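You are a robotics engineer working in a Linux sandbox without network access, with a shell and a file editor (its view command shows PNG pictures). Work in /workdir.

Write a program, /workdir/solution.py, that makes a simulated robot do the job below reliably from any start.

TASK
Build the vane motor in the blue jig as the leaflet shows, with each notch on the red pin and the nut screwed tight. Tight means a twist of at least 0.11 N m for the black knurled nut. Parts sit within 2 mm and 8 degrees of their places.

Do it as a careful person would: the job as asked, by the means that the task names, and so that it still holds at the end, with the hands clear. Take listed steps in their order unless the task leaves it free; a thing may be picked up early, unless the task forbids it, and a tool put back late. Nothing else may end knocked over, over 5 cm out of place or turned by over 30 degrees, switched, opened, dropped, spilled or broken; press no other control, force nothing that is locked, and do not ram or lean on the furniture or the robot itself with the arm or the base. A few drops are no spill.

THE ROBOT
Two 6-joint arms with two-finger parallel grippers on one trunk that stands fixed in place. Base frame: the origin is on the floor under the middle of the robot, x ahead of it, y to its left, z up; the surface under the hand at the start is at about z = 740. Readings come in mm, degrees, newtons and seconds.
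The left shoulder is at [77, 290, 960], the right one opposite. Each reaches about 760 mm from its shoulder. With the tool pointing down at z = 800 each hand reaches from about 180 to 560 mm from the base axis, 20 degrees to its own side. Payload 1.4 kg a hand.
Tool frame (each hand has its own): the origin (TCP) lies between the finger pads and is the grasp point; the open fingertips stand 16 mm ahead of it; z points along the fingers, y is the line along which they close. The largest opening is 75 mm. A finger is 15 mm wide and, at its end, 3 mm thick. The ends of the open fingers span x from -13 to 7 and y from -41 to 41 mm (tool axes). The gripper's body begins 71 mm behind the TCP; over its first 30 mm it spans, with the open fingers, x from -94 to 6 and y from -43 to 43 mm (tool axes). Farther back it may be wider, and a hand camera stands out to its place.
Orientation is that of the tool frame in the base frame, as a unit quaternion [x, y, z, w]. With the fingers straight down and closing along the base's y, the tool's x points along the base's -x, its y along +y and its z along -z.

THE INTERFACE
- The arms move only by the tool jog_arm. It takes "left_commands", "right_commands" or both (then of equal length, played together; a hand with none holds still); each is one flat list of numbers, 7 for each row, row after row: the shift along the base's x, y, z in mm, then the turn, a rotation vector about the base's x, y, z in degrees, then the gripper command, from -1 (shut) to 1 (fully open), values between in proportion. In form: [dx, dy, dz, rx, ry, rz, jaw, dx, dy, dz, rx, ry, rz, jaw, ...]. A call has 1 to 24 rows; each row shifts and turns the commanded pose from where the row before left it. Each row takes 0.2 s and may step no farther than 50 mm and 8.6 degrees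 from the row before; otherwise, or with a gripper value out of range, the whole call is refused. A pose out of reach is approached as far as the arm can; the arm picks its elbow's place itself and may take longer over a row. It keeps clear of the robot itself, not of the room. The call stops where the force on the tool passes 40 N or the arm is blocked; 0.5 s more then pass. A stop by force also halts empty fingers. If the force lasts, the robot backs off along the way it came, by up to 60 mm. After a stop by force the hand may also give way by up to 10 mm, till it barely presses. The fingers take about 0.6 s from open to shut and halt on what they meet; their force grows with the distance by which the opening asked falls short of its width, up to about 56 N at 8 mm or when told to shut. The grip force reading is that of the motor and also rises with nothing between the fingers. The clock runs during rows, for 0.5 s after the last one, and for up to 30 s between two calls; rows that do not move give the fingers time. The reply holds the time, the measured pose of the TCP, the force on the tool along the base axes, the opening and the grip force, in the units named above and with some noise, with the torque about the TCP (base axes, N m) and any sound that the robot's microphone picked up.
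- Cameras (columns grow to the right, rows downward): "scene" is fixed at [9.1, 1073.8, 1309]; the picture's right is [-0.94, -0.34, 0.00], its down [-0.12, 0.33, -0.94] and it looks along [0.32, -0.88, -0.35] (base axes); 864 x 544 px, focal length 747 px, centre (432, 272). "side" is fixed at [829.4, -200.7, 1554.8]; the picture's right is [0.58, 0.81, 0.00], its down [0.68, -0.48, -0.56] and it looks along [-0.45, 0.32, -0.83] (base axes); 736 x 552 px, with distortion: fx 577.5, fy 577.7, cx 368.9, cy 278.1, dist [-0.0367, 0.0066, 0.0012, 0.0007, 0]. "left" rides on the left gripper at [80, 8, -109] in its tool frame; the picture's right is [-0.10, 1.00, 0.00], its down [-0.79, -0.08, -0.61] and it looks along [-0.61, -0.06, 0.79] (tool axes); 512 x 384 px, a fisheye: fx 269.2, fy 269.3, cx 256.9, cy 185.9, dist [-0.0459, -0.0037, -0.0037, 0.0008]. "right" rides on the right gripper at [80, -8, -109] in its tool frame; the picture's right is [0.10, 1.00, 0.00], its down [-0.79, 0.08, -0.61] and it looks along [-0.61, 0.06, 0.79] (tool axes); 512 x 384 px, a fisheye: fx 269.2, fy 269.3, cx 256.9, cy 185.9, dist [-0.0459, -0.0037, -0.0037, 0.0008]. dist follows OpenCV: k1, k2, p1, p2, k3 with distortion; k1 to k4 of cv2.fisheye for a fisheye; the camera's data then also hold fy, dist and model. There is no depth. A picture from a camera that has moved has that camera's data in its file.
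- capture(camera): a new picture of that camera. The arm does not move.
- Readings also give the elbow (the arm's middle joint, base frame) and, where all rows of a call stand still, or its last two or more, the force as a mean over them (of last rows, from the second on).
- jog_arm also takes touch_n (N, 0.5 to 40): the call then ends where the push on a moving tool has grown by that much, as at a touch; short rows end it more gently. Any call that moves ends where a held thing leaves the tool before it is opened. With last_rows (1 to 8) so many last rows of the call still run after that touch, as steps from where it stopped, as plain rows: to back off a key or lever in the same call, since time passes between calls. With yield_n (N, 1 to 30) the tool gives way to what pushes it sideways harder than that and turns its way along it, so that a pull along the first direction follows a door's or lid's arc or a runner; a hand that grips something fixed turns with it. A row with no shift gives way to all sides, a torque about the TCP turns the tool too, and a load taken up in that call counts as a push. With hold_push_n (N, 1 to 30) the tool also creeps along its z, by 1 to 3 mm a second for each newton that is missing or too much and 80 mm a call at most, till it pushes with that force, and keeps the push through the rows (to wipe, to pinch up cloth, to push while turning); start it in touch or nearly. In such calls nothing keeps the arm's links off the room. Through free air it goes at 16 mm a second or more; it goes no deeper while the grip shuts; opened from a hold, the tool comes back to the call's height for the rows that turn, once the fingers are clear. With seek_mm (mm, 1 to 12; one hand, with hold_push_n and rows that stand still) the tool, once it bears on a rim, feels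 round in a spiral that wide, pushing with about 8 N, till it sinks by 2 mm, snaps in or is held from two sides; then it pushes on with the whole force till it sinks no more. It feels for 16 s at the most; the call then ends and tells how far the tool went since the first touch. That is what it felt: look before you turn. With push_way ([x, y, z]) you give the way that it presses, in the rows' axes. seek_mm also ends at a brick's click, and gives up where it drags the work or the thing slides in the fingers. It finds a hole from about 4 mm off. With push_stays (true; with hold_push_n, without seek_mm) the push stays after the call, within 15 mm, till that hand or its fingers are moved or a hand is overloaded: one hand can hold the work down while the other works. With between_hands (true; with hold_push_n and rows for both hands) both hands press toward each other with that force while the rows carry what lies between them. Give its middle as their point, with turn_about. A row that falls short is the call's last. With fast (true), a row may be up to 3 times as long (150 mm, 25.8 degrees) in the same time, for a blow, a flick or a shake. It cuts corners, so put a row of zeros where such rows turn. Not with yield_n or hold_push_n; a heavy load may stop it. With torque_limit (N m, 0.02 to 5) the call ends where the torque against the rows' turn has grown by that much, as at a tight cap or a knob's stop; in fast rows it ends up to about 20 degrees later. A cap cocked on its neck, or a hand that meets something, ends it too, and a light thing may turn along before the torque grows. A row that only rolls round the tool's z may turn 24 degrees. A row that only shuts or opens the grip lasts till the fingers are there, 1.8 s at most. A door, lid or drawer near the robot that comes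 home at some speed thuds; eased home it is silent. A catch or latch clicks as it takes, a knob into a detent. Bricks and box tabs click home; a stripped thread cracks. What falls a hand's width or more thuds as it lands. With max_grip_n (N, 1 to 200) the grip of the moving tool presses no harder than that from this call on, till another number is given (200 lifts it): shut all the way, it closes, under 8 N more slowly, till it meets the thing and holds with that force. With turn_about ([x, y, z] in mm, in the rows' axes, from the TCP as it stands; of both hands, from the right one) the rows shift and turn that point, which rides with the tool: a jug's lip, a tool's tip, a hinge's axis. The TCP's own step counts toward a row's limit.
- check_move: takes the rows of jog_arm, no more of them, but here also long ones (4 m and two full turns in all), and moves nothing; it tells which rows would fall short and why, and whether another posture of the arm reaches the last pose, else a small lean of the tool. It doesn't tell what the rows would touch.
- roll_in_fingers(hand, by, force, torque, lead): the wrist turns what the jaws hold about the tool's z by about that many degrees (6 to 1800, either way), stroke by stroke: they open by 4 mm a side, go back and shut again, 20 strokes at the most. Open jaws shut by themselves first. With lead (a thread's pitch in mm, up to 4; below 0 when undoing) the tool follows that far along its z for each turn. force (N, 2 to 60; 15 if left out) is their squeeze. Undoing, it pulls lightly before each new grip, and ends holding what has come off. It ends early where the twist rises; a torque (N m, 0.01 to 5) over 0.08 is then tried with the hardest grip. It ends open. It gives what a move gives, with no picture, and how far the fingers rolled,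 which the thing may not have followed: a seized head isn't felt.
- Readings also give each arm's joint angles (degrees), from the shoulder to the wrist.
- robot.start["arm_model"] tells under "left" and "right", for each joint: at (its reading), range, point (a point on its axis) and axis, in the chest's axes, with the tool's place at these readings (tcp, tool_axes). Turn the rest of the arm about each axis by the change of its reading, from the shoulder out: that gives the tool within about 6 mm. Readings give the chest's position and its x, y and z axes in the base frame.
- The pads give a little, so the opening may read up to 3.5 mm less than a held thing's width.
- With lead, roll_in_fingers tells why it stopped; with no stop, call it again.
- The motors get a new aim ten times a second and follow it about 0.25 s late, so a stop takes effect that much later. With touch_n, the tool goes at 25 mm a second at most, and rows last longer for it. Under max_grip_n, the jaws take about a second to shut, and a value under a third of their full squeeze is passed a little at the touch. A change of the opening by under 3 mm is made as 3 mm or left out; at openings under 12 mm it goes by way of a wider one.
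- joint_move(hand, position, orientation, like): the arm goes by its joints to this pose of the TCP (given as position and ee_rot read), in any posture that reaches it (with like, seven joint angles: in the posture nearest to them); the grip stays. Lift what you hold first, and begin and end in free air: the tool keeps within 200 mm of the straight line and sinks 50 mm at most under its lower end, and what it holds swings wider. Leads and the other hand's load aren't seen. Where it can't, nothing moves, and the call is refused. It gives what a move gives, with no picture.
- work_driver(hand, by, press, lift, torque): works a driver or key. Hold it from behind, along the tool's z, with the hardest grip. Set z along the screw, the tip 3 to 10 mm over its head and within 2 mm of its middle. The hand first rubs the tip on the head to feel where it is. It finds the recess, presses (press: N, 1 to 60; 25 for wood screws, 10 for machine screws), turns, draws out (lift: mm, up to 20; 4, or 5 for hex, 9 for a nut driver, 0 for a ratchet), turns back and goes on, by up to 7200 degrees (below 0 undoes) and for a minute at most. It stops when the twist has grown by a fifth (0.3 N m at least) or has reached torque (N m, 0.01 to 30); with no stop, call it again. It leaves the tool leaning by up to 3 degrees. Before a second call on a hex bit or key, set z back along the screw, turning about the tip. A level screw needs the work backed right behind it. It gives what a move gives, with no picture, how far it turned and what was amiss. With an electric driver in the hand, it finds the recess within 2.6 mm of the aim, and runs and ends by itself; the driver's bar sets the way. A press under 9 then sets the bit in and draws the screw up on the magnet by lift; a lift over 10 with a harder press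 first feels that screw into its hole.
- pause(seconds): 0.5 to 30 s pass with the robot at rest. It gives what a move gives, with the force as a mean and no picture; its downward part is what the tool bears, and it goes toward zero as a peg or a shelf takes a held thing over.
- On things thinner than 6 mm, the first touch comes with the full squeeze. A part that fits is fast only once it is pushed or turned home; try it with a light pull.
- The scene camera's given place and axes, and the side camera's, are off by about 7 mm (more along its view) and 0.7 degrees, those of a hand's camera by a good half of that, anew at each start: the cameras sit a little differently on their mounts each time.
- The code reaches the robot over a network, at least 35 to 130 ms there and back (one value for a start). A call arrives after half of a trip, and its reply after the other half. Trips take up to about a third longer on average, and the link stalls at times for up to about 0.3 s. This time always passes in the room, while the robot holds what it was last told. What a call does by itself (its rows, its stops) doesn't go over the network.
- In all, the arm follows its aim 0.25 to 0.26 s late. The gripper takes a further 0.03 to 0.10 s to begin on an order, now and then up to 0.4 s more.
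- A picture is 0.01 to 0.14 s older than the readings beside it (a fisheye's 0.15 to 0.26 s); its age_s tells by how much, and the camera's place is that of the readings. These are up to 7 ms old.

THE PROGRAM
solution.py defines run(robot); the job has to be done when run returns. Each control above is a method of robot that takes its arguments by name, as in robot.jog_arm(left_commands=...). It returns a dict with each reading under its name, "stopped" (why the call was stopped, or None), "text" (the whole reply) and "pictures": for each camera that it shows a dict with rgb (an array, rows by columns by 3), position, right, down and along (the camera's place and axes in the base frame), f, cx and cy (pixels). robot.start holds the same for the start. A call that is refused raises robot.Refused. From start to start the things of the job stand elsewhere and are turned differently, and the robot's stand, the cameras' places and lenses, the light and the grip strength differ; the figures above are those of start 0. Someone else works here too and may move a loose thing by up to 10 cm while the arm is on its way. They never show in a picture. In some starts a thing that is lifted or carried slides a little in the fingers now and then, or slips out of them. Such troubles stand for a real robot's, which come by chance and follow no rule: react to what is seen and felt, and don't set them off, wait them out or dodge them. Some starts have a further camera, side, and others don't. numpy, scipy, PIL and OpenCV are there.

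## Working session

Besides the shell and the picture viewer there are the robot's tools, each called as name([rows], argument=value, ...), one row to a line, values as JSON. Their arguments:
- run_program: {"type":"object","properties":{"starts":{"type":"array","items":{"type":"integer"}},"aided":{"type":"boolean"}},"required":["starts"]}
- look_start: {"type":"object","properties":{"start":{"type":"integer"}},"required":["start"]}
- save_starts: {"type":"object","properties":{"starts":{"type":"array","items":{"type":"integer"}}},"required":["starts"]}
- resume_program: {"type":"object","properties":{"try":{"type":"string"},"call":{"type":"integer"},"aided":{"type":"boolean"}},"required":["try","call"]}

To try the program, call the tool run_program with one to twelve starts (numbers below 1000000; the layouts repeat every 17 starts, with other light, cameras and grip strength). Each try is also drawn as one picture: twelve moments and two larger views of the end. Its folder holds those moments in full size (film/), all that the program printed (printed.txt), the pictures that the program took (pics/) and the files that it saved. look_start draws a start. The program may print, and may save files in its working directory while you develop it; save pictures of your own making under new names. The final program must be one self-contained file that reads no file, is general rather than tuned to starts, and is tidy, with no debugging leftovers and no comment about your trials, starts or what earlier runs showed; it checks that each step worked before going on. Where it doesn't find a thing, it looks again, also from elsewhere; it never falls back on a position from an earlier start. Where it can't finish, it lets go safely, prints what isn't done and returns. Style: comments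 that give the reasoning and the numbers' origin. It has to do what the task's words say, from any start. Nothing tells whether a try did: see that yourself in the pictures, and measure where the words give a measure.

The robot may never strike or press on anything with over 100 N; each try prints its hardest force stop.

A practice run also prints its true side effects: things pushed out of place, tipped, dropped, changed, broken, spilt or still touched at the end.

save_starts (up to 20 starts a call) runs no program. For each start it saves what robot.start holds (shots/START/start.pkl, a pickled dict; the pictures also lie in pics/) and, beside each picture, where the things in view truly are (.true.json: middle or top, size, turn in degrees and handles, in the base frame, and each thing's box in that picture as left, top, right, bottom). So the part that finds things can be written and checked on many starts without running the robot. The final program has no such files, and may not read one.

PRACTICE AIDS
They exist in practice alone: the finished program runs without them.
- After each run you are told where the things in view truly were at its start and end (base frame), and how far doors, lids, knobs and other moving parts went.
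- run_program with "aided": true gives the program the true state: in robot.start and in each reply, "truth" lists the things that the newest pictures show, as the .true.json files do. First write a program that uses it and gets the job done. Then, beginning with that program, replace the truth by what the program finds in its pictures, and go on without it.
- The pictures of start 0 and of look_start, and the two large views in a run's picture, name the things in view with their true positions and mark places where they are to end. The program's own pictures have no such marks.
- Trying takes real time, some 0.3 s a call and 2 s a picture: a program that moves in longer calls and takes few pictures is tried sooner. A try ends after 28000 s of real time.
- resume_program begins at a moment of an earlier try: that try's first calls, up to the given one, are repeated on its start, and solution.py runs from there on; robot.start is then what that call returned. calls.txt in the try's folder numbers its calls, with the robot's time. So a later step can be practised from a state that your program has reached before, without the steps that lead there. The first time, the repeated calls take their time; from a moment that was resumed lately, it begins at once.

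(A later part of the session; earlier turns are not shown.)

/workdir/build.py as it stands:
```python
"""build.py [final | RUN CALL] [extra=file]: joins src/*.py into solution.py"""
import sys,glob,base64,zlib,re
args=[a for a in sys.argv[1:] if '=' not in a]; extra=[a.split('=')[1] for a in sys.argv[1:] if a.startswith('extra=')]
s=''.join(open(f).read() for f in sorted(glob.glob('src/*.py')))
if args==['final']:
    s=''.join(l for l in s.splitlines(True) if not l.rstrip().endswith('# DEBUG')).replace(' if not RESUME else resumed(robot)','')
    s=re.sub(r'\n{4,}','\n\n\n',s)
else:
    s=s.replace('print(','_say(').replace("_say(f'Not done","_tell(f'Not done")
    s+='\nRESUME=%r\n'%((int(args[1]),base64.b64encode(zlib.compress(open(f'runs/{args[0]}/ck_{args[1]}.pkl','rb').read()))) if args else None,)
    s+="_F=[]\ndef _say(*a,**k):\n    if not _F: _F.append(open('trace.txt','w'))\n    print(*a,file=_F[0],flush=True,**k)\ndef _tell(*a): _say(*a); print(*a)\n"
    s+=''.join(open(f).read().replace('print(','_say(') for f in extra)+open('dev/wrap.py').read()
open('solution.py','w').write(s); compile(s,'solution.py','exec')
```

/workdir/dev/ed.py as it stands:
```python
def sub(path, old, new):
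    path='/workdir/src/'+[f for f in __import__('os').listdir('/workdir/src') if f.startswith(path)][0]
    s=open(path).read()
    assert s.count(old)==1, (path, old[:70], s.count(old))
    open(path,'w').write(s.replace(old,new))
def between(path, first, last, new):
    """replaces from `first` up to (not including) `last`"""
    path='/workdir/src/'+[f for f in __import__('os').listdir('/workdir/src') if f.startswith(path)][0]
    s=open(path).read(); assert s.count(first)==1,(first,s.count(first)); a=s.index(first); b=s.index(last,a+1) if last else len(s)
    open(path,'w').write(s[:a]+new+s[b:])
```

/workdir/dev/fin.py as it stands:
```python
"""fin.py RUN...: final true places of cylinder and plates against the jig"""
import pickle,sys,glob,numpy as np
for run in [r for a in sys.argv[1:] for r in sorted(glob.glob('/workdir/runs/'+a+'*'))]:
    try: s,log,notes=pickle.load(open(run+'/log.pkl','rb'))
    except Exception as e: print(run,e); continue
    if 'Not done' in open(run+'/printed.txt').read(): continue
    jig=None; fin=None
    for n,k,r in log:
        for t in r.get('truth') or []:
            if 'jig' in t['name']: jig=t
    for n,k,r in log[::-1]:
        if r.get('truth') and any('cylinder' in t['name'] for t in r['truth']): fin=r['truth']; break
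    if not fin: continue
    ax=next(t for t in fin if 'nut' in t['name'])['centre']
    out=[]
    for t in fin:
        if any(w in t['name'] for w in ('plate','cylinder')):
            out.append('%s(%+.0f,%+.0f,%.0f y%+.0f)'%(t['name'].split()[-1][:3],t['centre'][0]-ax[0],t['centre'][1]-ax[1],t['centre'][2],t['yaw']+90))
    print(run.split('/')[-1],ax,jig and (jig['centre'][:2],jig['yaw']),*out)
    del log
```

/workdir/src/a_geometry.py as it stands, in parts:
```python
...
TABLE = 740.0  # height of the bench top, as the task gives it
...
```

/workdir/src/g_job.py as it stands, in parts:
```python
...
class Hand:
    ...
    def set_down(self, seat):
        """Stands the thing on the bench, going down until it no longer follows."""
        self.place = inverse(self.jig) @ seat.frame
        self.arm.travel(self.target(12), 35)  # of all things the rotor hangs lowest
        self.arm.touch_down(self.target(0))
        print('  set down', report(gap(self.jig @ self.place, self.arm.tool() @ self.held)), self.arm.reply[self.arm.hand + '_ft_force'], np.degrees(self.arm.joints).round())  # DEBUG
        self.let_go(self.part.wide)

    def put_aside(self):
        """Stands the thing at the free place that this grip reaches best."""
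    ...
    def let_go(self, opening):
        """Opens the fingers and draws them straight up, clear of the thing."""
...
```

resume_program(try="047_start255", call=181, aided=true)

```text
start 255: the program ran to its end; ended at 1109 s after 347 calls; force stops 0; side effects: none; picture: runs/049_start255/film.png
truly, at the start (base frame, mm): ball bearing middle [503.0, -141.0, 744.0], turned -51.0 degrees; bronze end plate middle [451.0, 224.0, 745.0], turned -91.0 degrees; ball bearing middle [331.0, -7.0, 744.0], turned 112.0 degrees; bronze end plate middle [552.0, 177.0, 745.0], turned -141.0 degrees; dark motor cylinder middle [399.0, 75.0, 752.0], turned 69.0 degrees; slotted rotor middle [322.0, 137.0, 778.0], turned -178.0 degrees; fibre vane middle [543.0, -56.0, 755.0], turned -102.0 degrees; fibre vane middle [510.0, -49.0, 755.0], turned -102.0 degrees; fibre vane middle [477.0, -42.0, 755.0], turned -102.0 degrees; fibre vane middle [443.0, -35.0, 755.0], turned -102.0 degrees; black knurled nut middle [581.0, -177.0, 748.0], turned 7.0 degrees; blue tray middle [420.0, 572.0, 771.0], turned -90.0 degrees; nylon parts holder middle [522.0, -52.0, 756.0], turned 78.0 degrees; fine P400 sanding disc middle [590.0, 373.0, 761.0], turned 115.0 degrees; yellow-taped bundle middle [185.0, -480.0, 758.0], turned -179.0 degrees; wooden bar holder middle [603.0, 572.0, 768.0], turned -90.0 degrees
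truly, at the end (base frame, mm): ball bearing middle [500.0, 100.0, 807.0], turned 93.0 degrees; bronze end plate middle [500.0, 100.0, 769.0], turned -90.0 degrees; bronze end plate middle [500.0, 100.0, 803.0], turned -89.0 degrees; dark motor cylinder middle [501.0, 100.0, 786.0], turned -89.0 degrees; slotted rotor middle [500.0, 100.0, 786.0], turned -94.0 degrees; fibre vane middle [498.0, 82.0, 785.0], turned -94.0 degrees; fibre vane middle [484.0, 102.0, 785.0], turned 176.0 degrees; fibre vane middle [501.0, 115.0, 785.0], turned -94.0 degrees; fibre vane middle [517.0, 99.0, 785.0], turned -4.0 degrees; black knurled nut middle [500.0, 100.0, 819.0], turned 91.0 degrees; yellow-taped bundle middle [185.0, -480.0, 758.0], turned -179.0 degrees; red-taped bundle middle [115.0, -480.0, 758.0], turned -180.0 degrees; blue-taped bundle middle [45.0, -480.0, 758.0], turned 179.0 degrees; blue tray middle [420.0, 572.0, 771.0], turned -90.0 degrees; fine P400 sanding disc middle [590.0, 373.0, 761.0], turned 115.0 degrees; brown tube carton front bottom flap middle [-140.0, -319.0, 742.0], turned to 0.0 degrees (shut 90.0, open 0.0)
truly, parts that move: brown tube carton front bottom flap turns from 90 (shut) to 0 (open) degrees: 0 at the start, 0 to 0 on the way, 0 at the end
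calls 347 cpu 116
```

```bash
cd /workdir && awk '/== vane/{n++} n<=5' runs/049_start255/trace.txt | grep -v "drift\|jig \|rotor " | cut -c1-200 | head -90; grep -c . runs/049_start255/trace.txt; grep "^==\|!!" runs/049_start255/trace.txt | cut -c1-150
```

```text
     vane [488.5  13. ] 0.5 [(0.57, 158), (0.64, 135)]  0.61
     vane [496.    8.5] 0.41 [(0.61, 157), (0.76, 149)]  0.6
     vane [548.5 130. ] 0.4 [(0.63, 19), (0.85, -1)]  0.64
    fallen vane [490.  13.] 0.87 [(0.93, -38), (0.87, -38)] [0.87 0.89] 1.42
    fallen vane [586.  128.5] 0.25 [(0.53, -76), (0.65, -4)] [0.34 0.32] -0.25
    fallen vane [605.5 125.5] 0.18 [(0.56, -4), (0.52, -11)] [0.29 0.43] 0.02
== vane off its foot call 192 left (16, -0.7777777777777777)  cost 12.1 at [489.  14.] to [352.   4. 740.] yaws [-38, 0]
   check holder 447 0.95 [-0.6 -0.  -2.   0.2  0.  -0.1] z 741.9 notch 0.91
   ends -38 0.9 0.9
   ends 142 0.9 0.9
   check vane 43 0.9 [-1.  -2.7 -0.2 -0.   0.  -0.3] z 739.8 notch 0.0
   ends -37 0.86 0.86
   ends 143 0.86 0.86
   check vane 64 0.86 [-0.8 -1.7  0.4  0.   0.   0.7] z 740.3 notch 0.0
   felt 65 0.81 [-1.7  1.7  1.4  0.   0.   0. ] level 741.7 [-2.7, 3.0, 5.5]
   at [4.2 0.8 4.3] [-0.3 -0.8 -0.1]
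   at [-1.2  0.3  0.4] [ 0.3  0.  -0. ]
   gripped 9.2 55.6
  set down [-0.4  0.5  2.2  0.   0.2  0. ] [-2.5, 3.3, 8.5] [ 47.  42.  99.  26. 101.  43.]
== vane off its foot call 208 right (48, -4.333333333333333)  cost 5.5 at [352.   4.] to [354.   2. 751.] yaws [0, 135]
   check holder 255 0.97 [-1.4  4.2 -1.9 -0.   0.5 -0. ] z 740.0 notch 0.0
   ends 180 0.92 0.92
   ends 0 0.92 0.92
   check vane 57 0.92 [ 0.8  3.7 -1.9  0.   0.1 -0.2] z 740.3 notch 0.0
   ends 1 0.86 0.86
   ends -179 0.86 0.86
   check vane 38 0.86 [2.  1.2 0.5 0.  0.  0.8] z 740.8 notch 0.0
   felt 48 0.85 [-4.1 -1.9  0.8  0.   0.  -0. ] level 741.6 [-4.5, -2.8, 10.5]
   at [1.9 0.3 0.6] [ 0.4 -0.3 -0.1]
   gripped 9.2 56.4
  set down [ 3.1 -0.5  6.7 -1.  -1.1  0.5] [-2.1, -1.5, 4.1] [ 65.  64.  71.  59. 125. -67.]
== vane call 224 left (8, 6)  cost 1.9 at [355.   3.] to [505. 102. 774.] yaws [45, 0]
   check holder 389 0.95 [ 1.1 -4.8  2.1 -0.5 -0.1 -0.4] z 742.1 notch 0.86
   check vane 50 0.89 [ -4.1  -6.6  -0.1  -0.2   0.1 175.4] z 746.5 notch 0.0
   check vane 43 0.88 [-1.6 -0.6 -0.4 -0.1 -0.1  2.6] z 746.1 notch 0.0
   at [ 1.  -0.5  1.1] [-0.  -0.  -0.2]
   gripped 2.8 56.4
  over 23.3 [-1.8  0.5 23.8  0.1  0.6  0.3] [0. 0.]  
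  peck [-1.2 -0.1 20.9  0.2  0.5  0. ] [-3.1, 0.9, 0.2]
  lower [ 0.1  0.  15.6  0.   0.2  0.1] [6.7, -2.8, -0.4]
  placed 1 0.07 [0. 0. 0. 0. 0. 0.] [([500.0, 114.0, 785.0], -91.0, 0), ([517.0, 100.0, 785.0], 1.0, 0)]
  placed 14 0.93 [0. 0. 0. 0. 0. 0.] [([500.0, 114.0, 785.0], -91.0, 0), ([517.0, 100.0, 785.0], 1.0, 0)]
== vane call 255 right (36, -3)  cost 5.1 at [500. -51.] to [475. 101. 774.] yaws [78, 0]
   check holder 452 0.98 [-0.3  5.7 -3.5 -0.3  0.5  1. ] z 738.6 notch 0.91
   check holder 437 0.96 [-0.2  0.5  0.3 -0.2  0.5  0. ] z 738.9 notch 0.88
   at [ 0.1 -1.6  3.6] [-0.1 -0.2 -0.1]
   at [ 1.  -3.   5.2] [ 0.  -0.6 -0.1]
   at [ 1.  -1.6  3.7] [ 0.2 -0.3  0.1]
   gripped 2.8 56.1
   check holder 405 0.97 [ 1.5 -0.6  0.9 -0.1  0.3 -0.2] z 739.8 notch 0.85
  over 23.3 [ 1.7  0.7 29.4  0.2  0.1  0.4] [0. 0.]  
  peck [ 0.7 -0.9 16.3 -0.2  0.8 -0.2] [-4.0, -5.1, 0.6]
  placed 13 0.87 [0. 0. 0. 0. 0. 0.] [([483.0, 100.0, 785.0], 179.0, 0), ([500.0, 114.0, 785.0], -91.0, 0), ([517.0, 100.0, 785.0], 1.0, 0)]
== vane call 278 right (36, -5)  cost 5.1 at [534. -52.] to [490.  87. 774.] yaws [79, 90]
   check holder 430 0.98 [ 0.  -2.  -1.2 -0.3  0.6  0. ] z 738.6 notch 0.91
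   check holder 414 0.96 [ 0.1  0.2  0.2 -0.2  0.5 -0.1] z 738.8 notch 0.88
   at [-0.3  0.5  1. ] [-0.4  0.1  0. ]
   gripped 3.0 56.1
   check holder 376 0.96 [-0.5  1.3  0.5 -0.2  0.4  0.1] z 739.3 notch 0.86
  over 23.3 [-0.6  1.  25.6  0.7  0.4 -0.7] [0. 0.]  
  peck [-0.6  0.9 17.7  0.5  0.6  0.1] [-4.5, -2.9, 0.9]
  placed 12 0.8 [0. 0. 0. 0. 0. 0.] [([500.0, 82.0, 785.0], -90.0, 0), ([483.0, 100.0, 785.0], 179.0, 0), ([500.0, 114.0, 785.0], -91.0, 0), ([517.0, 100.0, 785.0], 1.0, 0)]
== upper plate call 304 left (0, 1.0)  cost 3.2 at [541. 182.] to [352.   4. 740.] yaws [78, -78]
   notch 37.5 0.45 before -2.1
   check upper plate 157 0.9 [ 0.8 -5.2 -1.6  0.2 -0.1 39.6] z 738.4 notch 0.2
== upper plate call 309 left (8, 1.6666666666666665)  cost 0.9 at [542. 177.] to [490. 102. 798.] yaws [34, 84]
   notch 0.0 0.59 before 0.4
   check upper plate 183 0.9 [ 1.4  0.3  1.   0.1 -0.1 -0.4] z 739.3 notch 0.5
   notch 0.0 0.46 before 0.2
   check upper plate 249 0.83 [-1.3 -0.6 -0.2  0.1  0.1 -0.2] z 739.1 notch 0.67
   at [ 0.6 -0.3  0.6] [-0.2 -0.4  0.1]
   gripped 57.0 55.7
   held 224 0.83 [ 0.1  0.3 -0.2 -0.5 -0.4  0.1] total [ 1.3  0.3  0.6 -0.8 -0.1  0.3]  0.83
   notch 0.0 0.55 before -0.0
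   held 220 0.49 [ 0.4 -0.  -0.1 -0.2 -2.7  0.3] total [ 1.7  0.3  0.5 -1.  -2.8  0.5]  0.44
   held 232 0.84 [ 1.  -0.   2.8  0.7 -1.  -0.6] total [ 2.3  0.2  3.4 -0.1 -1.2 -0.4] anew 0.53
   held 230 0.83 [ 0.4 -0.   3.8  0.7 -1.8 -0.7] total [ 1.7  0.2  4.4 -0.1 -1.9 -0.4] anew 0.73
   held 228 0.61 [ 1.6  0.2  1.3 -0.3 -0.2 -0. ] total [ 2.9  0.5  2.  -1.1 -0.3  0.3]  0.2
   held 229 0.82 [ 1.1 -0.   2.8  0.9 -1.  -0.7] total [ 2.4  0.2  3.4  0.1 -1.1 -0.4] anew 0.5
   held 228 0.8 [ 0.4 -0.1  3.8  0.9 -1.8 -0.7] total [ 1.7  0.2  4.4  0.1 -1.9 -0.4] anew 0.7
  over 12.5 [ 0.6 -2.7 20.  -0.5  0.6 -0.1] [0. 0.]  
  peck [ 1.   0.1 10.3  0.7  0.7  0.1] [-0.7, 0.5, -0.4]
  lower [-0.  -0.7 -0.9 -0.1  0.1  0.3] [2.0, 0.6, 1.9]
   held 227 0.61 [ 1.6 -0.2  1.3  0.2  1.2 -0.3] total [ 2.9  0.1  1.9 -0.6  1.1  0. ]  0.2
   held 232 0.81 [ 1.1 -0.1  2.7  0.7 -1.2 -0.7] total [ 2.4  0.1  3.3 -0.1 -1.3 -0.4] anew 0.51
   held 230 0.8 [ 0.5 -0.1  3.6  0.7 -2.  -0.7] total [ 1.8  0.1  4.2 -0.1 -2.1 -0.4] anew 0.7
  placed 220 0.87 [ 0.6  0.2  0.1 -1.   0.6  1. ] [([500.0, 100.0, 769.0], -90.0, 180), ([500.0, 100.0, 803.0], -89.0, 0)]
== bearing call 330 right (0, 1.0)  cost 3.2 at [ 495. -140.] to [352.   4. 740.] yaws [66, 66]
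   check holder 281 0.98 [ 0.5 -0.6  0.3 -0.4  0.4  0.1] z 739.6 notch 0.91
   check bearing 222 0.85 [ 1.   2.9 -2.7 -0.2  0.   0. ] z 737.3 notch 0.92
237
== vane off its foot call 192 left (16, -0.7777777777777777)  cost 12.1 at [489.  14.] to [352.   4. 740.] yaws [-38, 0]
== vane off its foot call 208 right (48, -4.333333333333333)  cost 5.5 at [352.   4.] to [354.   2. 751.] yaws [0, 135]
== vane call 224 left (8, 6)  cost 1.9 at [355.   3.] to [505. 102. 774.] yaws [45, 0]
== vane call 255 right (36, -3)  cost 5.1 at [500. -51.] to [475. 101. 774.] yaws [78, 0]
== vane call 278 right (36, -5)  cost 5.1 at [534. -52.] to [490.  87. 774.] yaws [79, 90]
== upper plate call 304 left (0, 1.0)  cost 3.2 at [541. 182.] to [352.   4. 740.] yaws [78, -78]
== upper plate call 309 left (8, 1.6666666666666665)  cost 0.9 at [542. 177.] to [490. 102. 798.] yaws [34, 84]
== bearing call 330 right (0, 1.0)  cost 3.2 at [ 495. -140.] to [352.   4. 740.] yaws [66, 66]
== bearing call 351 left (0, 1.0)  cost 0.1 at [352.   5.] to [490. 102. 803.] yaws [0, 90]
!! STOP call 363 stopped in row 13 (left hand): the held thing left the tool; the comma []
!! the left arm fell short: stopped in row 13 (left hand): the held thing left the tool; the commanded pose is now the measured one
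== bearing call 372 left (0, 1.0)  cost 0.1 at [374.  71.] to [490. 102. 803.] yaws [-36, 60]
== nut call 393 right (30, 3.5)  cost 3.5 at [ 574. -172.] to [490. 102. 819.] yaws [-48, 42]
!! bias 411 [-0.1 -0.7  0.9 -1.   0.1  0.3]
== spanner call 433 left (8, 1.6666666666666665) cost 0 sweep 200
```

```bash
cd /workdir && python3 - <<'EOF'
exec(open('dev/ed.py').read())
sub('g','''        self.let_go(self.part.wide)
''','''        self.let_go(self.part.wide)
        self.thing.frame[2, 3] = TABLE  # however it sat in the fingers
''')
EOF
cp -r src src_bak18; python3 build.py final && python3 dev/lint.py; python3 build.py; du -sh runs; df -h . | tail -1
```

```text
named once: ['run']
attributes never read: set()
252 profile unused {'eye'}
362 seen_from unused {'eye'}
1293 merit undefined? {'thing', 'blockers'}
1302 fits undefined? {'shape', 'blockers', 'picture'}
1315 sign undefined? {'shape', 'picture'}
long lines []
14G	runs
/dev/vda        252G   17G   65G  21% /
```

run_program(starts=[263,264,265,266,267,268,269,270,271,272,273,274], aided=true)

```text
start 263: the program ran to its end; ended at 778 s after 372 calls; force stops 0; side effects: none; picture: runs/050_start263/film.png
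truly, at the start (base frame, mm): ball bearing middle [529.0, -197.0, 744.0], turned 69.0 degrees; bronze end plate middle [341.0, 217.0, 745.0], turned -70.0 degrees; ball bearing middle [411.0, 204.0, 744.0], turned -179.0 degrees; bronze end plate middle [493.0, 234.0, 745.0], turned 22.0 degrees; dark motor cylinder middle [537.0, 84.0, 752.0], turned 71.0 degrees; slotted rotor middle [319.0, 99.0, 778.0], turned 39.0 degrees; fibre vane middle [502.0, -41.0, 755.0], turned -106.0 degrees; fibre vane middle [469.0, -32.0, 755.0], turned -106.0 degrees; fibre vane middle [436.0, -23.0, 755.0], turned -106.0 degrees; fibre vane middle [403.0, -13.0, 755.0], turned -106.0 degrees; black knurled nut middle [307.0, -111.0, 748.0], turned 176.0 degrees; nylon parts holder middle [480.0, -35.0, 756.0], turned 74.0 degrees; fine P400 sanding disc middle [540.0, 373.0, 761.0], turned 115.0 degrees; leaflet middle [694.0, 56.0, 873.0], turned -90.0 degrees; yellow-taped bundle middle [135.0, -480.0, 758.0], turned -179.0 degrees
truly, at the end (base frame, mm): ball bearing middle [450.0, 100.0, 807.0], turned 156.0 degrees; bronze end plate middle [450.0, 100.0, 769.0], turned -91.0 degrees; ball bearing middle [450.0, 100.0, 765.0], turned -88.0 degrees; bronze end plate middle [450.0, 100.0, 803.0], turned -90.0 degrees; dark motor cylinder middle [450.0, 100.0, 786.0], turned -90.0 degrees; slotted rotor middle [450.0, 100.0, 786.0], turned 86.0 degrees; fibre vane middle [434.0, 102.0, 785.0], turned 176.0 degrees; fibre vane middle [466.0, 99.0, 785.0], turned 176.0 degrees; fibre vane middle [449.0, 86.0, 785.0], turned 86.0 degrees; fibre vane middle [451.0, 116.0, 785.0], turned 89.0 degrees; black knurled nut middle [450.0, 100.0, 819.0], turned -97.0 degrees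; yellow-taped bundle middle [135.0, -480.0, 758.0], turned -179.0 degrees; red-taped bundle middle [65.0, -480.0, 758.0], turned -180.0 degrees; blue tray middle [370.0, 572.0, 771.0], turned -90.0 degrees; fine P400 sanding disc middle [540.0, 373.0, 761.0], turned 115.0 degrees; blue-taped bundle middle [-5.0, -480.0, 758.0], turned 179.0 degrees
calls 372 cpu 153

start 264: the program ran to its end; ended at 807 s after 376 calls; force stops 0; side effects: none; picture: runs/050_start264/film.png
truly, at the start (base frame, mm): ball bearing middle [298.0, -234.0, 744.0], turned 157.0 degrees; bronze end plate middle [258.0, 215.0, 745.0], turned -97.0 degrees; ball bearing middle [207.0, -13.0, 744.0], turned 155.0 degrees; bronze end plate middle [436.0, 68.0, 745.0], turned 48.0 degrees; dark motor cylinder middle [233.0, 128.0, 752.0], turned 156.0 degrees; slotted rotor middle [229.0, -102.0, 778.0], turned -169.0 degrees; fibre vane middle [392.0, -29.0, 755.0], turned -91.0 degrees; fibre vane middle [358.0, -28.0, 755.0], turned -91.0 degrees; fibre vane middle [324.0, -28.0, 755.0], turned -91.0 degrees; fibre vane middle [290.0, -27.0, 755.0], turned -91.0 degrees; black knurled nut middle [233.0, 52.0, 748.0], turned 56.0 degrees; nylon parts holder middle [370.0, -29.0, 756.0], turned 89.0 degrees; leaflet middle [599.0, 43.0, 873.0], turned -89.0 degrees; fine P400 sanding disc middle [440.0, 373.0, 761.0], turned 115.0 degrees; medium P240 sanding disc middle [585.0, 369.0, 761.0], turned 95.0 degrees
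truly, at the end (base frame, mm): ball bearing middle [350.0, 100.0, 765.0], turned -112.0 degrees; bronze end plate middle [350.0, 100.0, 769.0], turned -90.0 degrees; ball bearing middle [350.0, 100.0, 807.0], turned -115.0 degrees; bronze end plate middle [350.0, 100.0, 803.0], turned -92.0 degrees; dark motor cylinder middle [351.0, 100.0, 786.0], turned -90.0 degrees; slotted rotor middle [350.0, 100.0, 786.0], turned -94.0 degrees; fibre vane middle [365.0, 99.0, 785.0], turned -4.0 degrees; fibre vane middle [349.0, 85.0, 785.0], turned -94.0 degrees; fibre vane middle [334.0, 102.0, 785.0], turned 176.0 degrees; fibre vane middle [351.0, 116.0, 785.0], turned 90.0 degrees; black knurled nut middle [350.0, 100.0, 819.0], turned 149.0 degrees; fine P400 sanding disc middle [440.0, 373.0, 761.0], turned 115.0 degrees; blue tray middle [270.0, 572.0, 771.0], turned -90.0 degrees; yellow-taped bundle middle [35.0, -480.0, 758.0], turned -179.0 degrees; wooden bar holder middle [453.0, 572.0, 768.0], turned -90.0 degrees; medium P240 sanding disc middle [585.0, 369.0, 761.0], turned 95.0 degrees
calls 376 cpu 167

start 265: the program ran to its end; ended at 1041 s after 583 calls; force stops 0; side effects: none; picture: runs/050_start265/film.png
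truly, at the start (base frame, mm): ball bearing middle [366.0, -233.0, 744.0], turned 49.0 degrees; bronze end plate middle [357.0, 114.0, 745.0], turned -83.0 degrees; ball bearing middle [585.0, -80.0, 744.0], turned -138.0 degrees; bronze end plate middle [562.0, 148.0, 745.0], turned 40.0 degrees; dark motor cylinder middle [421.0, -5.0, 752.0], turned -96.0 degrees; slotted rotor middle [561.0, -187.0, 778.0], turned -176.0 degrees; fibre vane middle [442.0, -122.0, 755.0], turned -81.0 degrees; fibre vane middle [408.0, -127.0, 755.0], turned -81.0 degrees; fibre vane middle [375.0, -133.0, 755.0], turned -81.0 degrees; fibre vane middle [341.0, -138.0, 755.0], turned -81.0 degrees; black knurled nut middle [312.0, -35.0, 748.0], turned -88.0 degrees; nylon parts holder middle [420.0, -125.0, 756.0], turned 99.0 degrees; fine P400 sanding disc middle [590.0, 273.0, 761.0], turned 115.0 degrees; yellow-taped bundle middle [185.0, -580.0, 758.0], turned -179.0 degrees
truly, at the end (base frame, mm): ball bearing middle [500.0, 0.0, 765.0], turned 9.0 degrees; bronze end plate middle [500.0, 0.0, 769.0], turned -90.0 degrees; ball bearing middle [500.0, 0.0, 807.0], turned -164.0 degrees; bronze end plate middle [500.0, 0.0, 803.0], turned -91.0 degrees; dark motor cylinder middle [500.0, 0.0, 786.0], turned -89.0 degrees; slotted rotor middle [500.0, 0.0, 786.0], turned -94.0 degrees; fibre vane middle [514.0, -1.0, 785.0], turned 176.0 degrees; fibre vane middle [499.0, -14.0, 785.0], turned 87.0 degrees; fibre vane middle [483.0, 1.0, 785.0], turned -3.0 degrees; fibre vane middle [501.0, 15.0, 785.0], turned -94.0 degrees; black knurled nut middle [500.0, 0.0, 819.0], turned 30.0 degrees; blue tray middle [420.0, 472.0, 771.0], turned -90.0 degrees; yellow-taped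 bundle middle [185.0, -580.0, 758.0], turned -179.0 degrees; red-taped bundle middle [115.0, -580.0, 758.0], turned -180.0 degrees; nylon parts holder middle [419.0, -125.0, 756.0], turned 99.0 degrees; blue-taped bundle middle [45.0, -580.0, 758.0], turned 179.0 degrees
calls 583 cpu 188

start 266: the program ran to its end; ended at 889 s after 483 calls; force stops 0; side effects: none; picture: runs/050_start266/film.png
truly, at the start (base frame, mm): ball bearing middle [539.0, 68.0, 744.0], turned -131.0 degrees; bronze end plate middle [403.0, 97.0, 745.0], turned -92.0 degrees; ball bearing middle [510.0, -241.0, 744.0], turned 85.0 degrees; bronze end plate middle [496.0, 135.0, 745.0], turned 96.0 degrees; dark motor cylinder middle [311.0, -25.0, 752.0], turned -40.0 degrees; slotted rotor middle [351.0, -216.0, 778.0], turned 86.0 degrees; fibre vane middle [411.0, -136.0, 755.0], turned -92.0 degrees; fibre vane middle [377.0, -134.0, 755.0], turned -92.0 degrees; fibre vane middle [343.0, -133.0, 755.0], turned -92.0 degrees; fibre vane middle [309.0, -131.0, 755.0], turned -92.0 degrees; black knurled nut middle [297.0, 62.0, 748.0], turned -173.0 degrees; nylon parts holder middle [389.0, -135.0, 756.0], turned 88.0 degrees; fine P400 sanding disc middle [540.0, 273.0, 761.0], turned 115.0 degrees; blue tray middle [370.0, 472.0, 771.0], turned -90.0 degrees; leaflet middle [701.0, -42.0, 873.0], turned -89.0 degrees
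truly, at the end (base frame, mm): ball bearing middle [450.0, 0.0, 807.0], turned 124.0 degrees; bronze end plate middle [450.0, 0.0, 769.0], turned -90.0 degrees; bronze end plate middle [450.0, 0.0, 803.0], turned -90.0 degrees; dark motor cylinder middle [450.0, 0.0, 786.0], turned -91.0 degrees; slotted rotor middle [450.0, 0.0, 786.0], turned 176.0 degrees; fibre vane middle [465.0, -1.0, 785.0], turned 177.0 degrees; fibre vane middle [449.0, -17.0, 785.0], turned 87.0 degrees; fibre vane middle [451.0, 15.0, 785.0], turned -93.0 degrees; fibre vane middle [433.0, 1.0, 785.0], turned -3.0 degrees; black knurled nut middle [450.0, 0.0, 819.0], turned -88.0 degrees; blue tray middle [370.0, 472.0, 771.0], turned -90.0 degrees; nylon parts holder middle [386.0, -134.0, 756.0], turned 87.0 degrees; yellow-taped bundle middle [135.0, -580.0, 758.0], turned -179.0 degrees; fine P400 sanding disc middle [540.0, 273.0, 761.0], turned 115.0 degrees; red-taped bundle middle [65.0, -580.0, 758.0], turned -180.0 degrees; wooden bar holder middle [553.0, 472.0, 768.0], turned -90.0 degrees
calls 483 cpu 169

start 267: the program ran to its end; ended at 1010 s after 538 calls; force stops 0; side effects: none; picture: runs/050_start267/film.png
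truly, at the start (base frame, mm): ball bearing middle [390.0, 91.0, 744.0], turned 92.0 degrees; bronze end plate middle [449.0, 272.0, 745.0], turned -91.0 degrees; ball bearing middle [396.0, -88.0, 744.0], turned -131.0 degrees; bronze end plate middle [444.0, 163.0, 745.0], turned 116.0 degrees; dark motor cylinder middle [628.0, 179.0, 752.0], turned 109.0 degrees; slotted rotor middle [485.0, -170.0, 778.0], turned -29.0 degrees; fibre vane middle [493.0, 14.0, 755.0], turned -85.0 degrees; fibre vane middle [459.0, 11.0, 755.0], turned -85.0 degrees; fibre vane middle [425.0, 8.0, 755.0], turned -85.0 degrees; fibre vane middle [391.0, 5.0, 755.0], turned -85.0 degrees; black knurled nut middle [639.0, 30.0, 748.0], turned 23.0 degrees; yellow-taped bundle middle [235.0, -430.0, 758.0], turned -179.0 degrees; red-taped bundle middle [165.0, -430.0, 758.0], turned -180.0 degrees; blue-taped bundle middle [95.0, -430.0, 758.0], turned 179.0 degrees; nylon parts holder middle [471.0, 12.0, 756.0], turned 95.0 degrees; brown tube carton left top flap middle [-50.0, -447.0, 748.0], turned to 0.0 degrees (shut 90.0, open 0.0)
truly, at the end (base frame, mm): ball bearing middle [550.0, 150.0, 765.0], turned -177.0 degrees; bronze end plate middle [550.0, 150.0, 769.0], turned -90.0 degrees; ball bearing middle [550.0, 150.0, 807.0], turned 123.0 degrees; bronze end plate middle [550.0, 150.0, 803.0], turned -89.0 degrees; dark motor cylinder middle [550.0, 150.0, 786.0], turned -90.0 degrees; slotted rotor middle [550.0, 150.0, 786.0], turned -4.0 degrees; fibre vane middle [533.0, 152.0, 785.0], turned -4.0 degrees; fibre vane middle [548.0, 133.0, 785.0], turned -94.0 degrees; fibre vane middle [565.0, 149.0, 785.0], turned -4.0 degrees; fibre vane middle [551.0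, 165.0, 785.0], turned 86.0 degrees; black knurled nut middle [550.0, 150.0, 819.0], turned -46.0 degrees; yellow-taped bundle middle [235.0, -430.0, 758.0], turned -179.0 degrees; red-taped bundle middle [165.0, -430.0, 758.0], turned -180.0 degrees; blue-taped bundle middle [95.0, -430.0, 758.0], turned 179.0 degrees; blue tray middle [470.0, 622.0, 771.0], turned -90.0 degrees; fine P400 sanding disc middle [640.0, 423.0, 761.0], turned 115.0 degrees
truly, parts that move: brown tube carton left top flap turns from 90 (shut) to 0 (open) degrees: 0 at the start, 0 to 0 on the way, 0 at the end; brown tube carton left wall turns from 90 (shut) to 0 (open) degrees: 2 at the start, 2 to 2 on the way, 2 at the end
calls 538 cpu 172

start 268: the program ran to its end; ended at 808 s after 388 calls; force stops 0; side effects: none; picture: runs/050_start268/film.png
truly, at the start (base frame, mm): ball bearing middle [284.0, 2.0, 744.0], turned 87.0 degrees; bronze end plate middle [397.0, 245.0, 745.0], turned -79.0 degrees; ball bearing middle [527.0, 96.0, 744.0], turned -107.0 degrees; bronze end plate middle [540.0, 275.0, 745.0], turned -90.0 degrees; dark motor cylinder middle [331.0, 142.0, 752.0], turned 61.0 degrees; slotted rotor middle [501.0, 274.0, 778.0], turned 125.0 degrees; fibre vane middle [456.0, 31.0, 755.0], turned -89.0 degrees; fibre vane middle [422.0, 31.0, 755.0], turned -89.0 degrees; fibre vane middle [388.0, 31.0, 755.0], turned -89.0 degrees; fibre vane middle [354.0, 30.0, 755.0], turned -89.0 degrees; black knurled nut middle [538.0, 151.0, 748.0], turned -71.0 degrees; yellow-taped bundle middle [135.0, -430.0, 758.0], turned -179.0 degrees; red-taped bundle middle [65.0, -430.0, 758.0], turned -180.0 degrees; nylon parts holder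 middle [434.0, 31.0, 756.0], turned 91.0 degrees; fine P400 sanding disc middle [540.0, 423.0, 761.0], turned 115.0 degrees
truly, at the end (base frame, mm): ball bearing middle [450.0, 150.0, 765.0], turned 178.0 degrees; bronze end plate middle [450.0, 150.0, 769.0], turned -90.0 degrees; ball bearing middle [450.0, 150.0, 807.0], turned -14.0 degrees; bronze end plate middle [450.0, 150.0, 803.0], turned -90.0 degrees; dark motor cylinder middle [450.0, 150.0, 786.0], turned -88.0 degrees; slotted rotor middle [450.0, 150.0, 786.0], turned 176.0 degrees; fibre vane middle [433.0, 151.0, 785.0], turned -3.0 degrees; fibre vane middle [465.0, 149.0, 785.0], turned -4.0 degrees; fibre vane middle [449.0, 135.0, 785.0], turned -93.0 degrees; fibre vane middle [451.0, 165.0, 785.0], turned 86.0 degrees; black knurled nut middle [450.0, 150.0, 819.0], turned 57.0 degrees; yellow-taped bundle middle [135.0, -430.0, 758.0], turned -179.0 degrees; red-taped bundle middle [65.0, -430.0, 758.0], turned -180.0 degrees; fine P400 sanding disc middle [540.0, 423.0, 761.0], turned 115.0 degrees; blue tray middle [370.0, 622.0, 771.0], turned -90.0 degrees; nylon parts holder middle [436.0, 31.0, 756.0], turned 91.0 degrees
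truly, parts that move: brown tube carton left wall turns from 90 (shut) to 0 (open) degrees: 2 at the start, 2 to 2 on the way, 2 at the end; brown tube carton left bottom flap turns from 90 (shut) to 0 (open) degrees: 0 at the start, 0 to 0 on the way, 0 at the end
calls 388 cpu 182

start 269: the program ran to its end; ended at 835 s after 422 calls; force stops 0; side effects: none; picture: runs/050_start269/film.png
truly, at the start (base frame, mm): ball bearing middle [597.0, 179.0, 744.0], turned -121.0 degrees; bronze end plate middle [352.0, 271.0, 745.0], turned -86.0 degrees; ball bearing middle [339.0, 17.0, 744.0], turned -105.0 degrees; bronze end plate middle [557.0, 274.0, 745.0], turned -85.0 degrees; dark motor cylinder middle [391.0, 164.0, 752.0], turned -112.0 degrees; slotted rotor middle [525.0, 201.0, 778.0], turned 169.0 degrees; fibre vane middle [525.0, -4.0, 755.0], turned -74.0 degrees; fibre vane middle [492.0, -13.0, 755.0], turned -74.0 degrees; fibre vane middle [459.0, -22.0, 755.0], turned -74.0 degrees; fibre vane middle [427.0, -31.0, 755.0], turned -74.0 degrees; black knurled nut middle [568.0, -125.0, 748.0], turned 11.0 degrees; nylon parts holder middle [504.0, -10.0, 756.0], turned 106.0 degrees; yellow-taped bundle middle [185.0, -430.0, 758.0], turned -179.0 degrees
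truly, at the end (base frame, mm): ball bearing middle [500.0, 150.0, 807.0], turned -32.0 degrees; bronze end plate middle [500.0, 150.0, 769.0], turned -89.0 degrees; ball bearing middle [500.0, 150.0, 765.0], turned -16.0 degrees; bronze end plate middle [500.0, 150.0, 803.0], turned -90.0 degrees; dark motor cylinder middle [499.0, 150.0, 786.0], turned -90.0 degrees; slotted rotor middle [500.0, 150.0, 786.0], turned 176.0 degrees; fibre vane middle [501.0, 164.0, 785.0], turned -94.0 degrees; fibre vane middle [483.0, 152.0, 785.0], turned -4.0 degrees; fibre vane middle [514.0, 149.0, 785.0], turned -4.0 degrees; fibre vane middle [499.0, 135.0, 785.0], turned -94.0 degrees; black knurled nut middle [500.0, 150.0, 819.0], turned 93.0 degrees; yellow-taped bundle middle [185.0, -430.0, 758.0], turned -179.0 degrees; red-taped bundle middle [115.0, -430.0, 758.0], turned -180.0 degrees; blue-taped bundle middle [45.0, -430.0, 758.0], turned 179.0 degrees; blue tray middle [420.0, 622.0, 771.0], turned -90.0 degrees; fine P400 sanding disc middle [590.0, 423.0, 761.0], turned 115.0 degrees
truly, parts that move: brown tube carton left wall turns from 90 (shut) to 0 (open) degrees: 2 at the start, 2 to 2 on the way, 2 at the end; brown tube carton left bottom flap turns from 90 (shut) to 0 (open) degrees: 0 at the start, 0 to 0 on the way, 0 at the end; brown tube carton left top flap turns from 90 (shut) to 0 (open) degrees: 0 at the start, 0 to 0 on the way, 0 at the end
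calls 422 cpu 171

start 270: the program ran to its end; ended at 948 s after 453 calls; force stops 0; side effects: none; picture: runs/050_start270/film.png
truly, at the start (base frame, mm): ball bearing middle [301.0, -20.0, 744.0], turned -74.0 degrees; bronze end plate middle [338.0, 224.0, 745.0], turned -100.0 degrees; ball bearing middle [352.0, -192.0, 744.0], turned -75.0 degrees; bronze end plate middle [512.0, 182.0, 745.0], turned 41.0 degrees; dark motor cylinder middle [325.0, 137.0, 752.0], turned -95.0 degrees; slotted rotor middle [436.0, -112.0, 778.0], turned 30.0 degrees; fibre vane middle [481.0, -20.0, 755.0], turned -78.0 degrees; fibre vane middle [448.0, -27.0, 755.0], turned -78.0 degrees; fibre vane middle [414.0, -35.0, 755.0], turned -78.0 degrees; fibre vane middle [381.0, -42.0, 755.0], turned -78.0 degrees; black knurled nut middle [554.0, -119.0, 748.0], turned -174.0 degrees; nylon parts holder middle [459.0, -25.0, 756.0], turned 102.0 degrees; yellow-taped bundle middle [135.0, -480.0, 758.0], turned -179.0 degrees
truly, at the end (base frame, mm): ball bearing middle [450.0, 100.0, 765.0], turned 16.0 degrees; bronze end plate middle [450.0, 100.0, 769.0], turned -91.0 degrees; ball bearing middle [450.0, 100.0, 807.0], turned 17.0 degrees; bronze end plate middle [450.0, 100.0, 803.0], turned -89.0 degrees; dark motor cylinder middle [451.0, 100.0, 786.0], turned -90.0 degrees; slotted rotor middle [450.0, 100.0, 786.0], turned -4.0 degrees; fibre vane middle [434.0, 102.0, 785.0], turned 176.0 degrees; fibre vane middle [449.0, 85.0, 785.0], turned -94.0 degrees; fibre vane middle [465.0, 99.0, 785.0], turned -4.0 degrees; fibre vane middle [451.0, 115.0, 785.0], turned 86.0 degrees; black knurled nut middle [450.0, 100.0,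 819.0], turned 177.0 degrees; yellow-taped bundle middle [135.0, -480.0, 758.0], turned -179.0 degrees; red-taped bundle middle [65.0, -480.0, 758.0], turned -180.0 degrees; blue tray middle [370.0, 572.0, 771.0], turned -90.0 degrees; fine P400 sanding disc middle [540.0, 373.0, 761.0], turned 115.0 degrees; wooden bar holder middle [553.0, 572.0, 768.0], turned -90.0 degrees
calls 453 cpu 168

start 271: the program ran to its end; ended at 765 s after 369 calls; force stops 0; side effects: none; picture: runs/050_start271/film.png
truly, at the start (base frame, mm): ball bearing middle [471.0, 80.0, 744.0], turned -60.0 degrees; bronze end plate middle [257.0, 227.0, 745.0], turned -89.0 degrees; ball bearing middle [226.0, 4.0, 744.0], turned -119.0 degrees; bronze end plate middle [341.0, 296.0, 745.0], turned 99.0 degrees; dark motor cylinder middle [476.0, 163.0, 752.0], turned -170.0 degrees; slotted rotor middle [393.0, -97.0, 778.0], turned 179.0 degrees; fibre vane middle [403.0, -14.0, 755.0], turned -81.0 degrees; fibre vane middle [369.0, -19.0, 755.0], turned -81.0 degrees; fibre vane middle [336.0, -24.0, 755.0], turned -81.0 degrees; fibre vane middle [302.0, -29.0, 755.0], turned -81.0 degrees; black knurled nut middle [276.0, 113.0, 748.0], turned 69.0 degrees; nylon parts holder middle [381.0, -17.0, 756.0], turned 99.0 degrees; fine P400 sanding disc middle [490.0, 423.0, 761.0], turned 115.0 degrees; leaflet middle [635.0, 98.0, 873.0], turned -94.0 degrees; medium P240 sanding disc middle [635.0, 419.0, 761.0], turned 95.0 degrees
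truly, at the end (base frame, mm): ball bearing middle [400.0, 150.0, 765.0], turned 99.0 degrees; bronze end plate middle [400.0, 150.0, 769.0], turned -90.0 degrees; ball bearing middle [400.0, 150.0, 807.0], turned 84.0 degrees; bronze end plate middle [400.0, 150.0, 803.0], turned -90.0 degrees; dark motor cylinder middle [400.0, 150.0, 786.0], turned -90.0 degrees; slotted rotor middle [400.0, 150.0, 786.0], turned -4.0 degrees; fibre vane middle [385.0, 152.0, 785.0], turned -4.0 degrees; fibre vane middle [401.0, 165.0, 785.0], turned 86.0 degrees; fibre vane middle [414.0, 149.0, 785.0], turned -4.0 degrees; fibre vane middle [399.0, 136.0, 785.0], turned -94.0 degrees; black knurled nut middle [400.0, 150.0, 819.0], turned 155.0 degrees; yellow-taped bundle middle [85.0, -430.0, 758.0], turned -179.0 degrees; fine P400 sanding disc middle [490.0, 423.0, 761.0], turned 115.0 degrees; red-taped bundle middle [15.0, -430.0, 758.0], turned -180.0 degrees; blue tray middle [320.0, 622.0, 771.0], turned -90.0 degrees; nylon parts holder middle [380.0, -17.0, 756.0], turned 99.0 degrees
calls 369 cpu 165

start 272: the program ran to its end; ended at 864 s after 419 calls; force stops 0; side effects: none; picture: runs/050_start272/film.png
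truly, at the start (base frame, mm): ball bearing middle [503.0, -141.0, 744.0], turned -51.0 degrees; bronze end plate middle [451.0, 224.0, 745.0], turned -91.0 degrees; ball bearing middle [331.0, -7.0, 744.0], turned 112.0 degrees; bronze end plate middle [552.0, 177.0, 745.0], turned -141.0 degrees; dark motor cylinder middle [399.0, 75.0, 752.0], turned 69.0 degrees; slotted rotor middle [322.0, 137.0, 778.0], turned -178.0 degrees; fibre vane middle [543.0, -56.0, 755.0], turned -102.0 degrees; fibre vane middle [510.0, -49.0, 755.0], turned -102.0 degrees; fibre vane middle [477.0, -42.0, 755.0], turned -102.0 degrees; fibre vane middle [443.0, -35.0, 755.0], turned -102.0 degrees; black knurled nut middle [581.0, -177.0, 748.0], turned 7.0 degrees; blue tray middle [420.0, 572.0, 771.0], turned -90.0 degrees; nylon parts holder middle [522.0, -52.0, 756.0], turned 78.0 degrees; fine P400 sanding disc middle [590.0, 373.0, 761.0], turned 115.0 degrees; wooden bar holder middle [603.0, 572.0, 768.0], turned -90.0 degrees; yellow-taped bundle middle [185.0, -480.0, 758.0], turned -179.0 degrees
truly, at the end (base frame, mm): ball bearing middle [500.0, 100.0, 807.0], turned 36.0 degrees; bronze end plate middle [500.0, 100.0, 769.0], turned -90.0 degrees; ball bearing middle [500.0, 100.0, 765.0], turned -159.0 degrees; bronze end plate middle [500.0, 100.0, 803.0], turned -90.0 degrees; dark motor cylinder middle [500.0, 100.0, 786.0], turned -90.0 degrees; slotted rotor middle [500.0, 100.0, 786.0], turned -94.0 degrees; fibre vane middle [498.0, 84.0, 785.0], turned -94.0 degrees; fibre vane middle [483.0, 102.0, 785.0], turned 176.0 degrees; fibre vane middle [501.0, 115.0, 785.0], turned -94.0 degrees; fibre vane middle [517.0, 99.0, 785.0], turned -4.0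 degrees; black knurled nut middle [500.0, 100.0, 819.0], turned 93.0 degrees; yellow-taped bundle middle [185.0, -480.0, 758.0], turned -179.0 degrees; red-taped bundle middle [115.0, -480.0, 758.0], turned -180.0 degrees; blue-taped bundle middle [45.0, -480.0, 758.0], turned 179.0 degrees; blue tray middle [420.0, 572.0, 771.0], turned -90.0 degrees; fine P400 sanding disc middle [590.0, 373.0, 761.0], turned 115.0 degrees
calls 419 cpu 180

start 273: the program ran to its end; ended at 922 s after 441 calls; force stops 0; side effects: none; picture: runs/050_start273/film.png
truly, at the start (base frame, mm): ball bearing middle [322.0, -99.0, 744.0], turned -117.0 degrees; bronze end plate middle [358.0, 225.0, 745.0], turned -86.0 degrees; ball bearing middle [454.0, -171.0, 744.0], turned 55.0 degrees; bronze end plate middle [586.0, 159.0, 745.0], turned -17.0 degrees; dark motor cylinder middle [395.0, 93.0, 752.0], turned -53.0 degrees; slotted rotor middle [578.0, -128.0, 778.0], turned 1.0 degrees; fibre vane middle [525.0, -29.0, 755.0], turned -91.0 degrees; fibre vane middle [491.0, -29.0, 755.0], turned -91.0 degrees; fibre vane middle [457.0, -28.0, 755.0], turned -91.0 degrees; fibre vane middle [423.0, -27.0, 755.0], turned -91.0 degrees; black knurled nut middle [495.0, 192.0, 748.0], turned 79.0 degrees; nylon parts holder middle [503.0, -29.0, 756.0], turned 89.0 degrees; fine P400 sanding disc middle [590.0, 373.0, 761.0], turned 115.0 degrees; yellow-taped bundle middle [185.0, -480.0, 758.0], turned -179.0 degrees
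truly, at the end (base frame, mm): ball bearing middle [500.0, 100.0, 765.0], turned 89.0 degrees; bronze end plate middle [500.0, 100.0, 769.0], turned -91.0 degrees; ball bearing middle [500.0, 100.0, 807.0], turned 146.0 degrees; bronze end plate middle [500.0, 100.0, 803.0], turned -88.0 degrees; dark motor cylinder middle [501.0, 101.0, 786.0], turned -90.0 degrees; slotted rotor middle [500.0, 100.0, 786.0], turned 86.0 degrees; fibre vane middle [484.0, 102.0, 785.0], turned 175.0 degrees; fibre vane middle [501.0, 115.0, 785.0], turned -94.0 degrees; fibre vane middle [515.0, 99.0, 785.0], turned -4.0 degrees; fibre vane middle [499.0, 84.0, 785.0], turned -94.0 degrees; black knurled nut middle [500.0, 100.0, 819.0], turned -153.0 degrees; yellow-taped bundle middle [185.0, -480.0, 758.0], turned -179.0 degrees; red-taped bundle middle [115.0, -480.0, 758.0], turned -180.0 degrees; blue-taped bundle middle [45.0, -480.0, 758.0], turned 179.0 degrees; blue tray middle [420.0, 572.0, 771.0], turned -90.0 degrees; fine P400 sanding disc middle [590.0, 373.0, 761.0], turned 115.0 degrees
calls 441 cpu 186

start 274: the program ran to its end; ended at 1099 s after 559 calls; force stops 0; side effects: none; picture: runs/050_start274/film.png
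truly, at the start (base frame, mm): ball bearing middle [606.0, -93.0, 744.0], turned 19.0 degrees; bronze end plate middle [458.0, 66.0, 745.0], turned -85.0 degrees; ball bearing middle [370.0, -82.0, 744.0], turned -81.0 degrees; bronze end plate middle [595.0, 93.0, 745.0], turned -5.0 degrees; dark motor cylinder middle [571.0, 9.0, 752.0], turned 49.0 degrees; slotted rotor middle [380.0, 1.0, 778.0], turned 178.0 degrees; fibre vane middle [495.0, -202.0, 755.0], turned -109.0 degrees; fibre vane middle [463.0, -190.0, 755.0], turned -109.0 degrees; fibre vane middle [431.0, -179.0, 755.0], turned -109.0 degrees; fibre vane middle [399.0, -168.0, 755.0], turned -109.0 degrees; black knurled nut middle [487.0, -297.0, 748.0], turned 28.0 degrees; blue tray middle [420.0, 422.0, 771.0], turned -90.0 degrees; nylon parts holder middle [475.0, -194.0, 756.0], turned 71.0 degrees; wooden bar holder middle [603.0, 422.0, 768.0], turned -90.0 degrees; fine P400 sanding disc middle [590.0, 223.0, 761.0], turned 115.0 degrees
truly, at the end (base frame, mm): ball bearing middle [500.0, -50.0, 807.0], turned 118.0 degrees; bronze end plate middle [500.0, -50.0, 769.0], turned -90.0 degrees; ball bearing middle [500.0, -50.0, 765.0], turned 7.0 degrees; bronze end plate middle [500.0, -50.0, 803.0], turned -90.0 degrees; dark motor cylinder middle [500.0, -50.0, 786.0], turned -90.0 degrees; slotted rotor middle [500.0, -50.0, 786.0], turned 176.0 degrees; fibre vane middle [515.0, -51.0, 785.0], turned 176.0 degrees; fibre vane middle [498.0, -67.0, 785.0], turned 86.0 degrees; fibre vane middle [483.0, -48.0, 785.0], turned 176.0 degrees; fibre vane middle [501.0, -35.0, 785.0], turned -94.0 degrees; black knurled nut middle [500.0, -50.0, 819.0], turned -168.0 degrees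; blue tray middle [420.0, 422.0, 771.0], turned -90.0 degrees; nylon parts holder middle [473.0, -194.0, 756.0], turned 71.0 degrees; yellow-taped bundle middle [185.0, -630.0, 758.0], turned -179.0 degrees; red-taped bundle middle [115.0, -630.0, 758.0], turned -180.0 degrees; fine P400 sanding disc middle [590.0, 223.0, 761.0], turned 115.0 degrees
calls 559 cpu 302
```

```bash
cd /workdir && python3 dev/fin.py 050 2>&1 | cut -c1-220; for d in runs/050_*; do echo "$d"; grep "^!!" $d/trace.txt | cut -c1-130; done
```

```text
050_start263 [450.0, 100.0, 819.0] None pla(+0,+0,769 y-1) pla(+0,+0,803 y+0) cyl(+0,+0,786 y+0)
050_start264 [350.0, 100.0, 819.0] None pla(+0,+0,769 y+0) pla(+0,+0,803 y-2) cyl(+1,+0,786 y+0)
050_start265 [500.0, 0.0, 819.0] None pla(+0,+0,769 y+0) pla(+0,+0,803 y-1) cyl(+0,+0,786 y+1)
050_start266 [450.0, 0.0, 819.0] None pla(+0,+0,769 y+0) pla(+0,+0,803 y+0) cyl(+0,+0,786 y-1)
050_start267 [550.0, 150.0, 819.0] None pla(+0,+0,769 y+0) pla(+0,+0,803 y+1) cyl(+0,+0,786 y+0)
050_start268 [450.0, 150.0, 819.0] None pla(+0,+0,769 y+0) pla(+0,+0,803 y+0) cyl(+0,+0,786 y+2)
050_start269 [500.0, 150.0, 819.0] None pla(+0,+0,769 y+1) pla(+0,+0,803 y+0) cyl(-1,+0,786 y+0)
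050_start270 [450.0, 100.0, 819.0] None pla(+0,+0,769 y-1) pla(+0,+0,803 y+1) cyl(+1,+0,786 y+0)
050_start271 [400.0, 150.0, 819.0] None pla(+0,+0,769 y+0) pla(+0,+0,803 y+0) cyl(+0,+0,786 y+0)
050_start272 [500.0, 100.0, 819.0] None pla(+0,+0,769 y+0) pla(+0,+0,803 y+0) cyl(+0,+0,786 y+0)
050_start273 [500.0, 100.0, 819.0] None pla(+0,+0,769 y-1) pla(+0,+0,803 y+2) cyl(+1,+1,786 y+0)
050_start274 [500.0, -50.0, 819.0] None pla(+0,+0,769 y+0) pla(+0,+0,803 y+0) cyl(+0,+0,786 y+0)
runs/050_start263
runs/050_start264
runs/050_start265
!! bias 444 [ 0.   0.6 -1.1  0.5 -0.  -0. ]
!! bias 521 [ 0.1  0.4 -1.1  0.5  0.   0.1]
runs/050_start266
!! the upper plate is not where it was
!! adrift 259 [ 1.9 -2.6 12.3 -0.9 -1.2  0.1] [ 38.  62.  39.  77.  83. -65.]
!! bias 363 [-0.  -0.4  1.  -0.6 -0.1 -0. ]
runs/050_start267
!! adrift 316 [ -5.5   3.3 -15.6   0.6   1.2   0.2] [25. 73. 41. 28. 89. -1.]
!! adrift 360 [ -5.8   2.1 -11.4   0.3   1.4   0. ] [ 15.  59.  48.  74.  96. 111.]
runs/050_start268
!! the bearing sits askew in the fingers
runs/050_start269
!! the nut is not where it was
runs/050_start270
runs/050_start271
!! the bearing is not where it was
runs/050_start272
runs/050_start273
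runs/050_start274
!! the lower plate is not where it was
```

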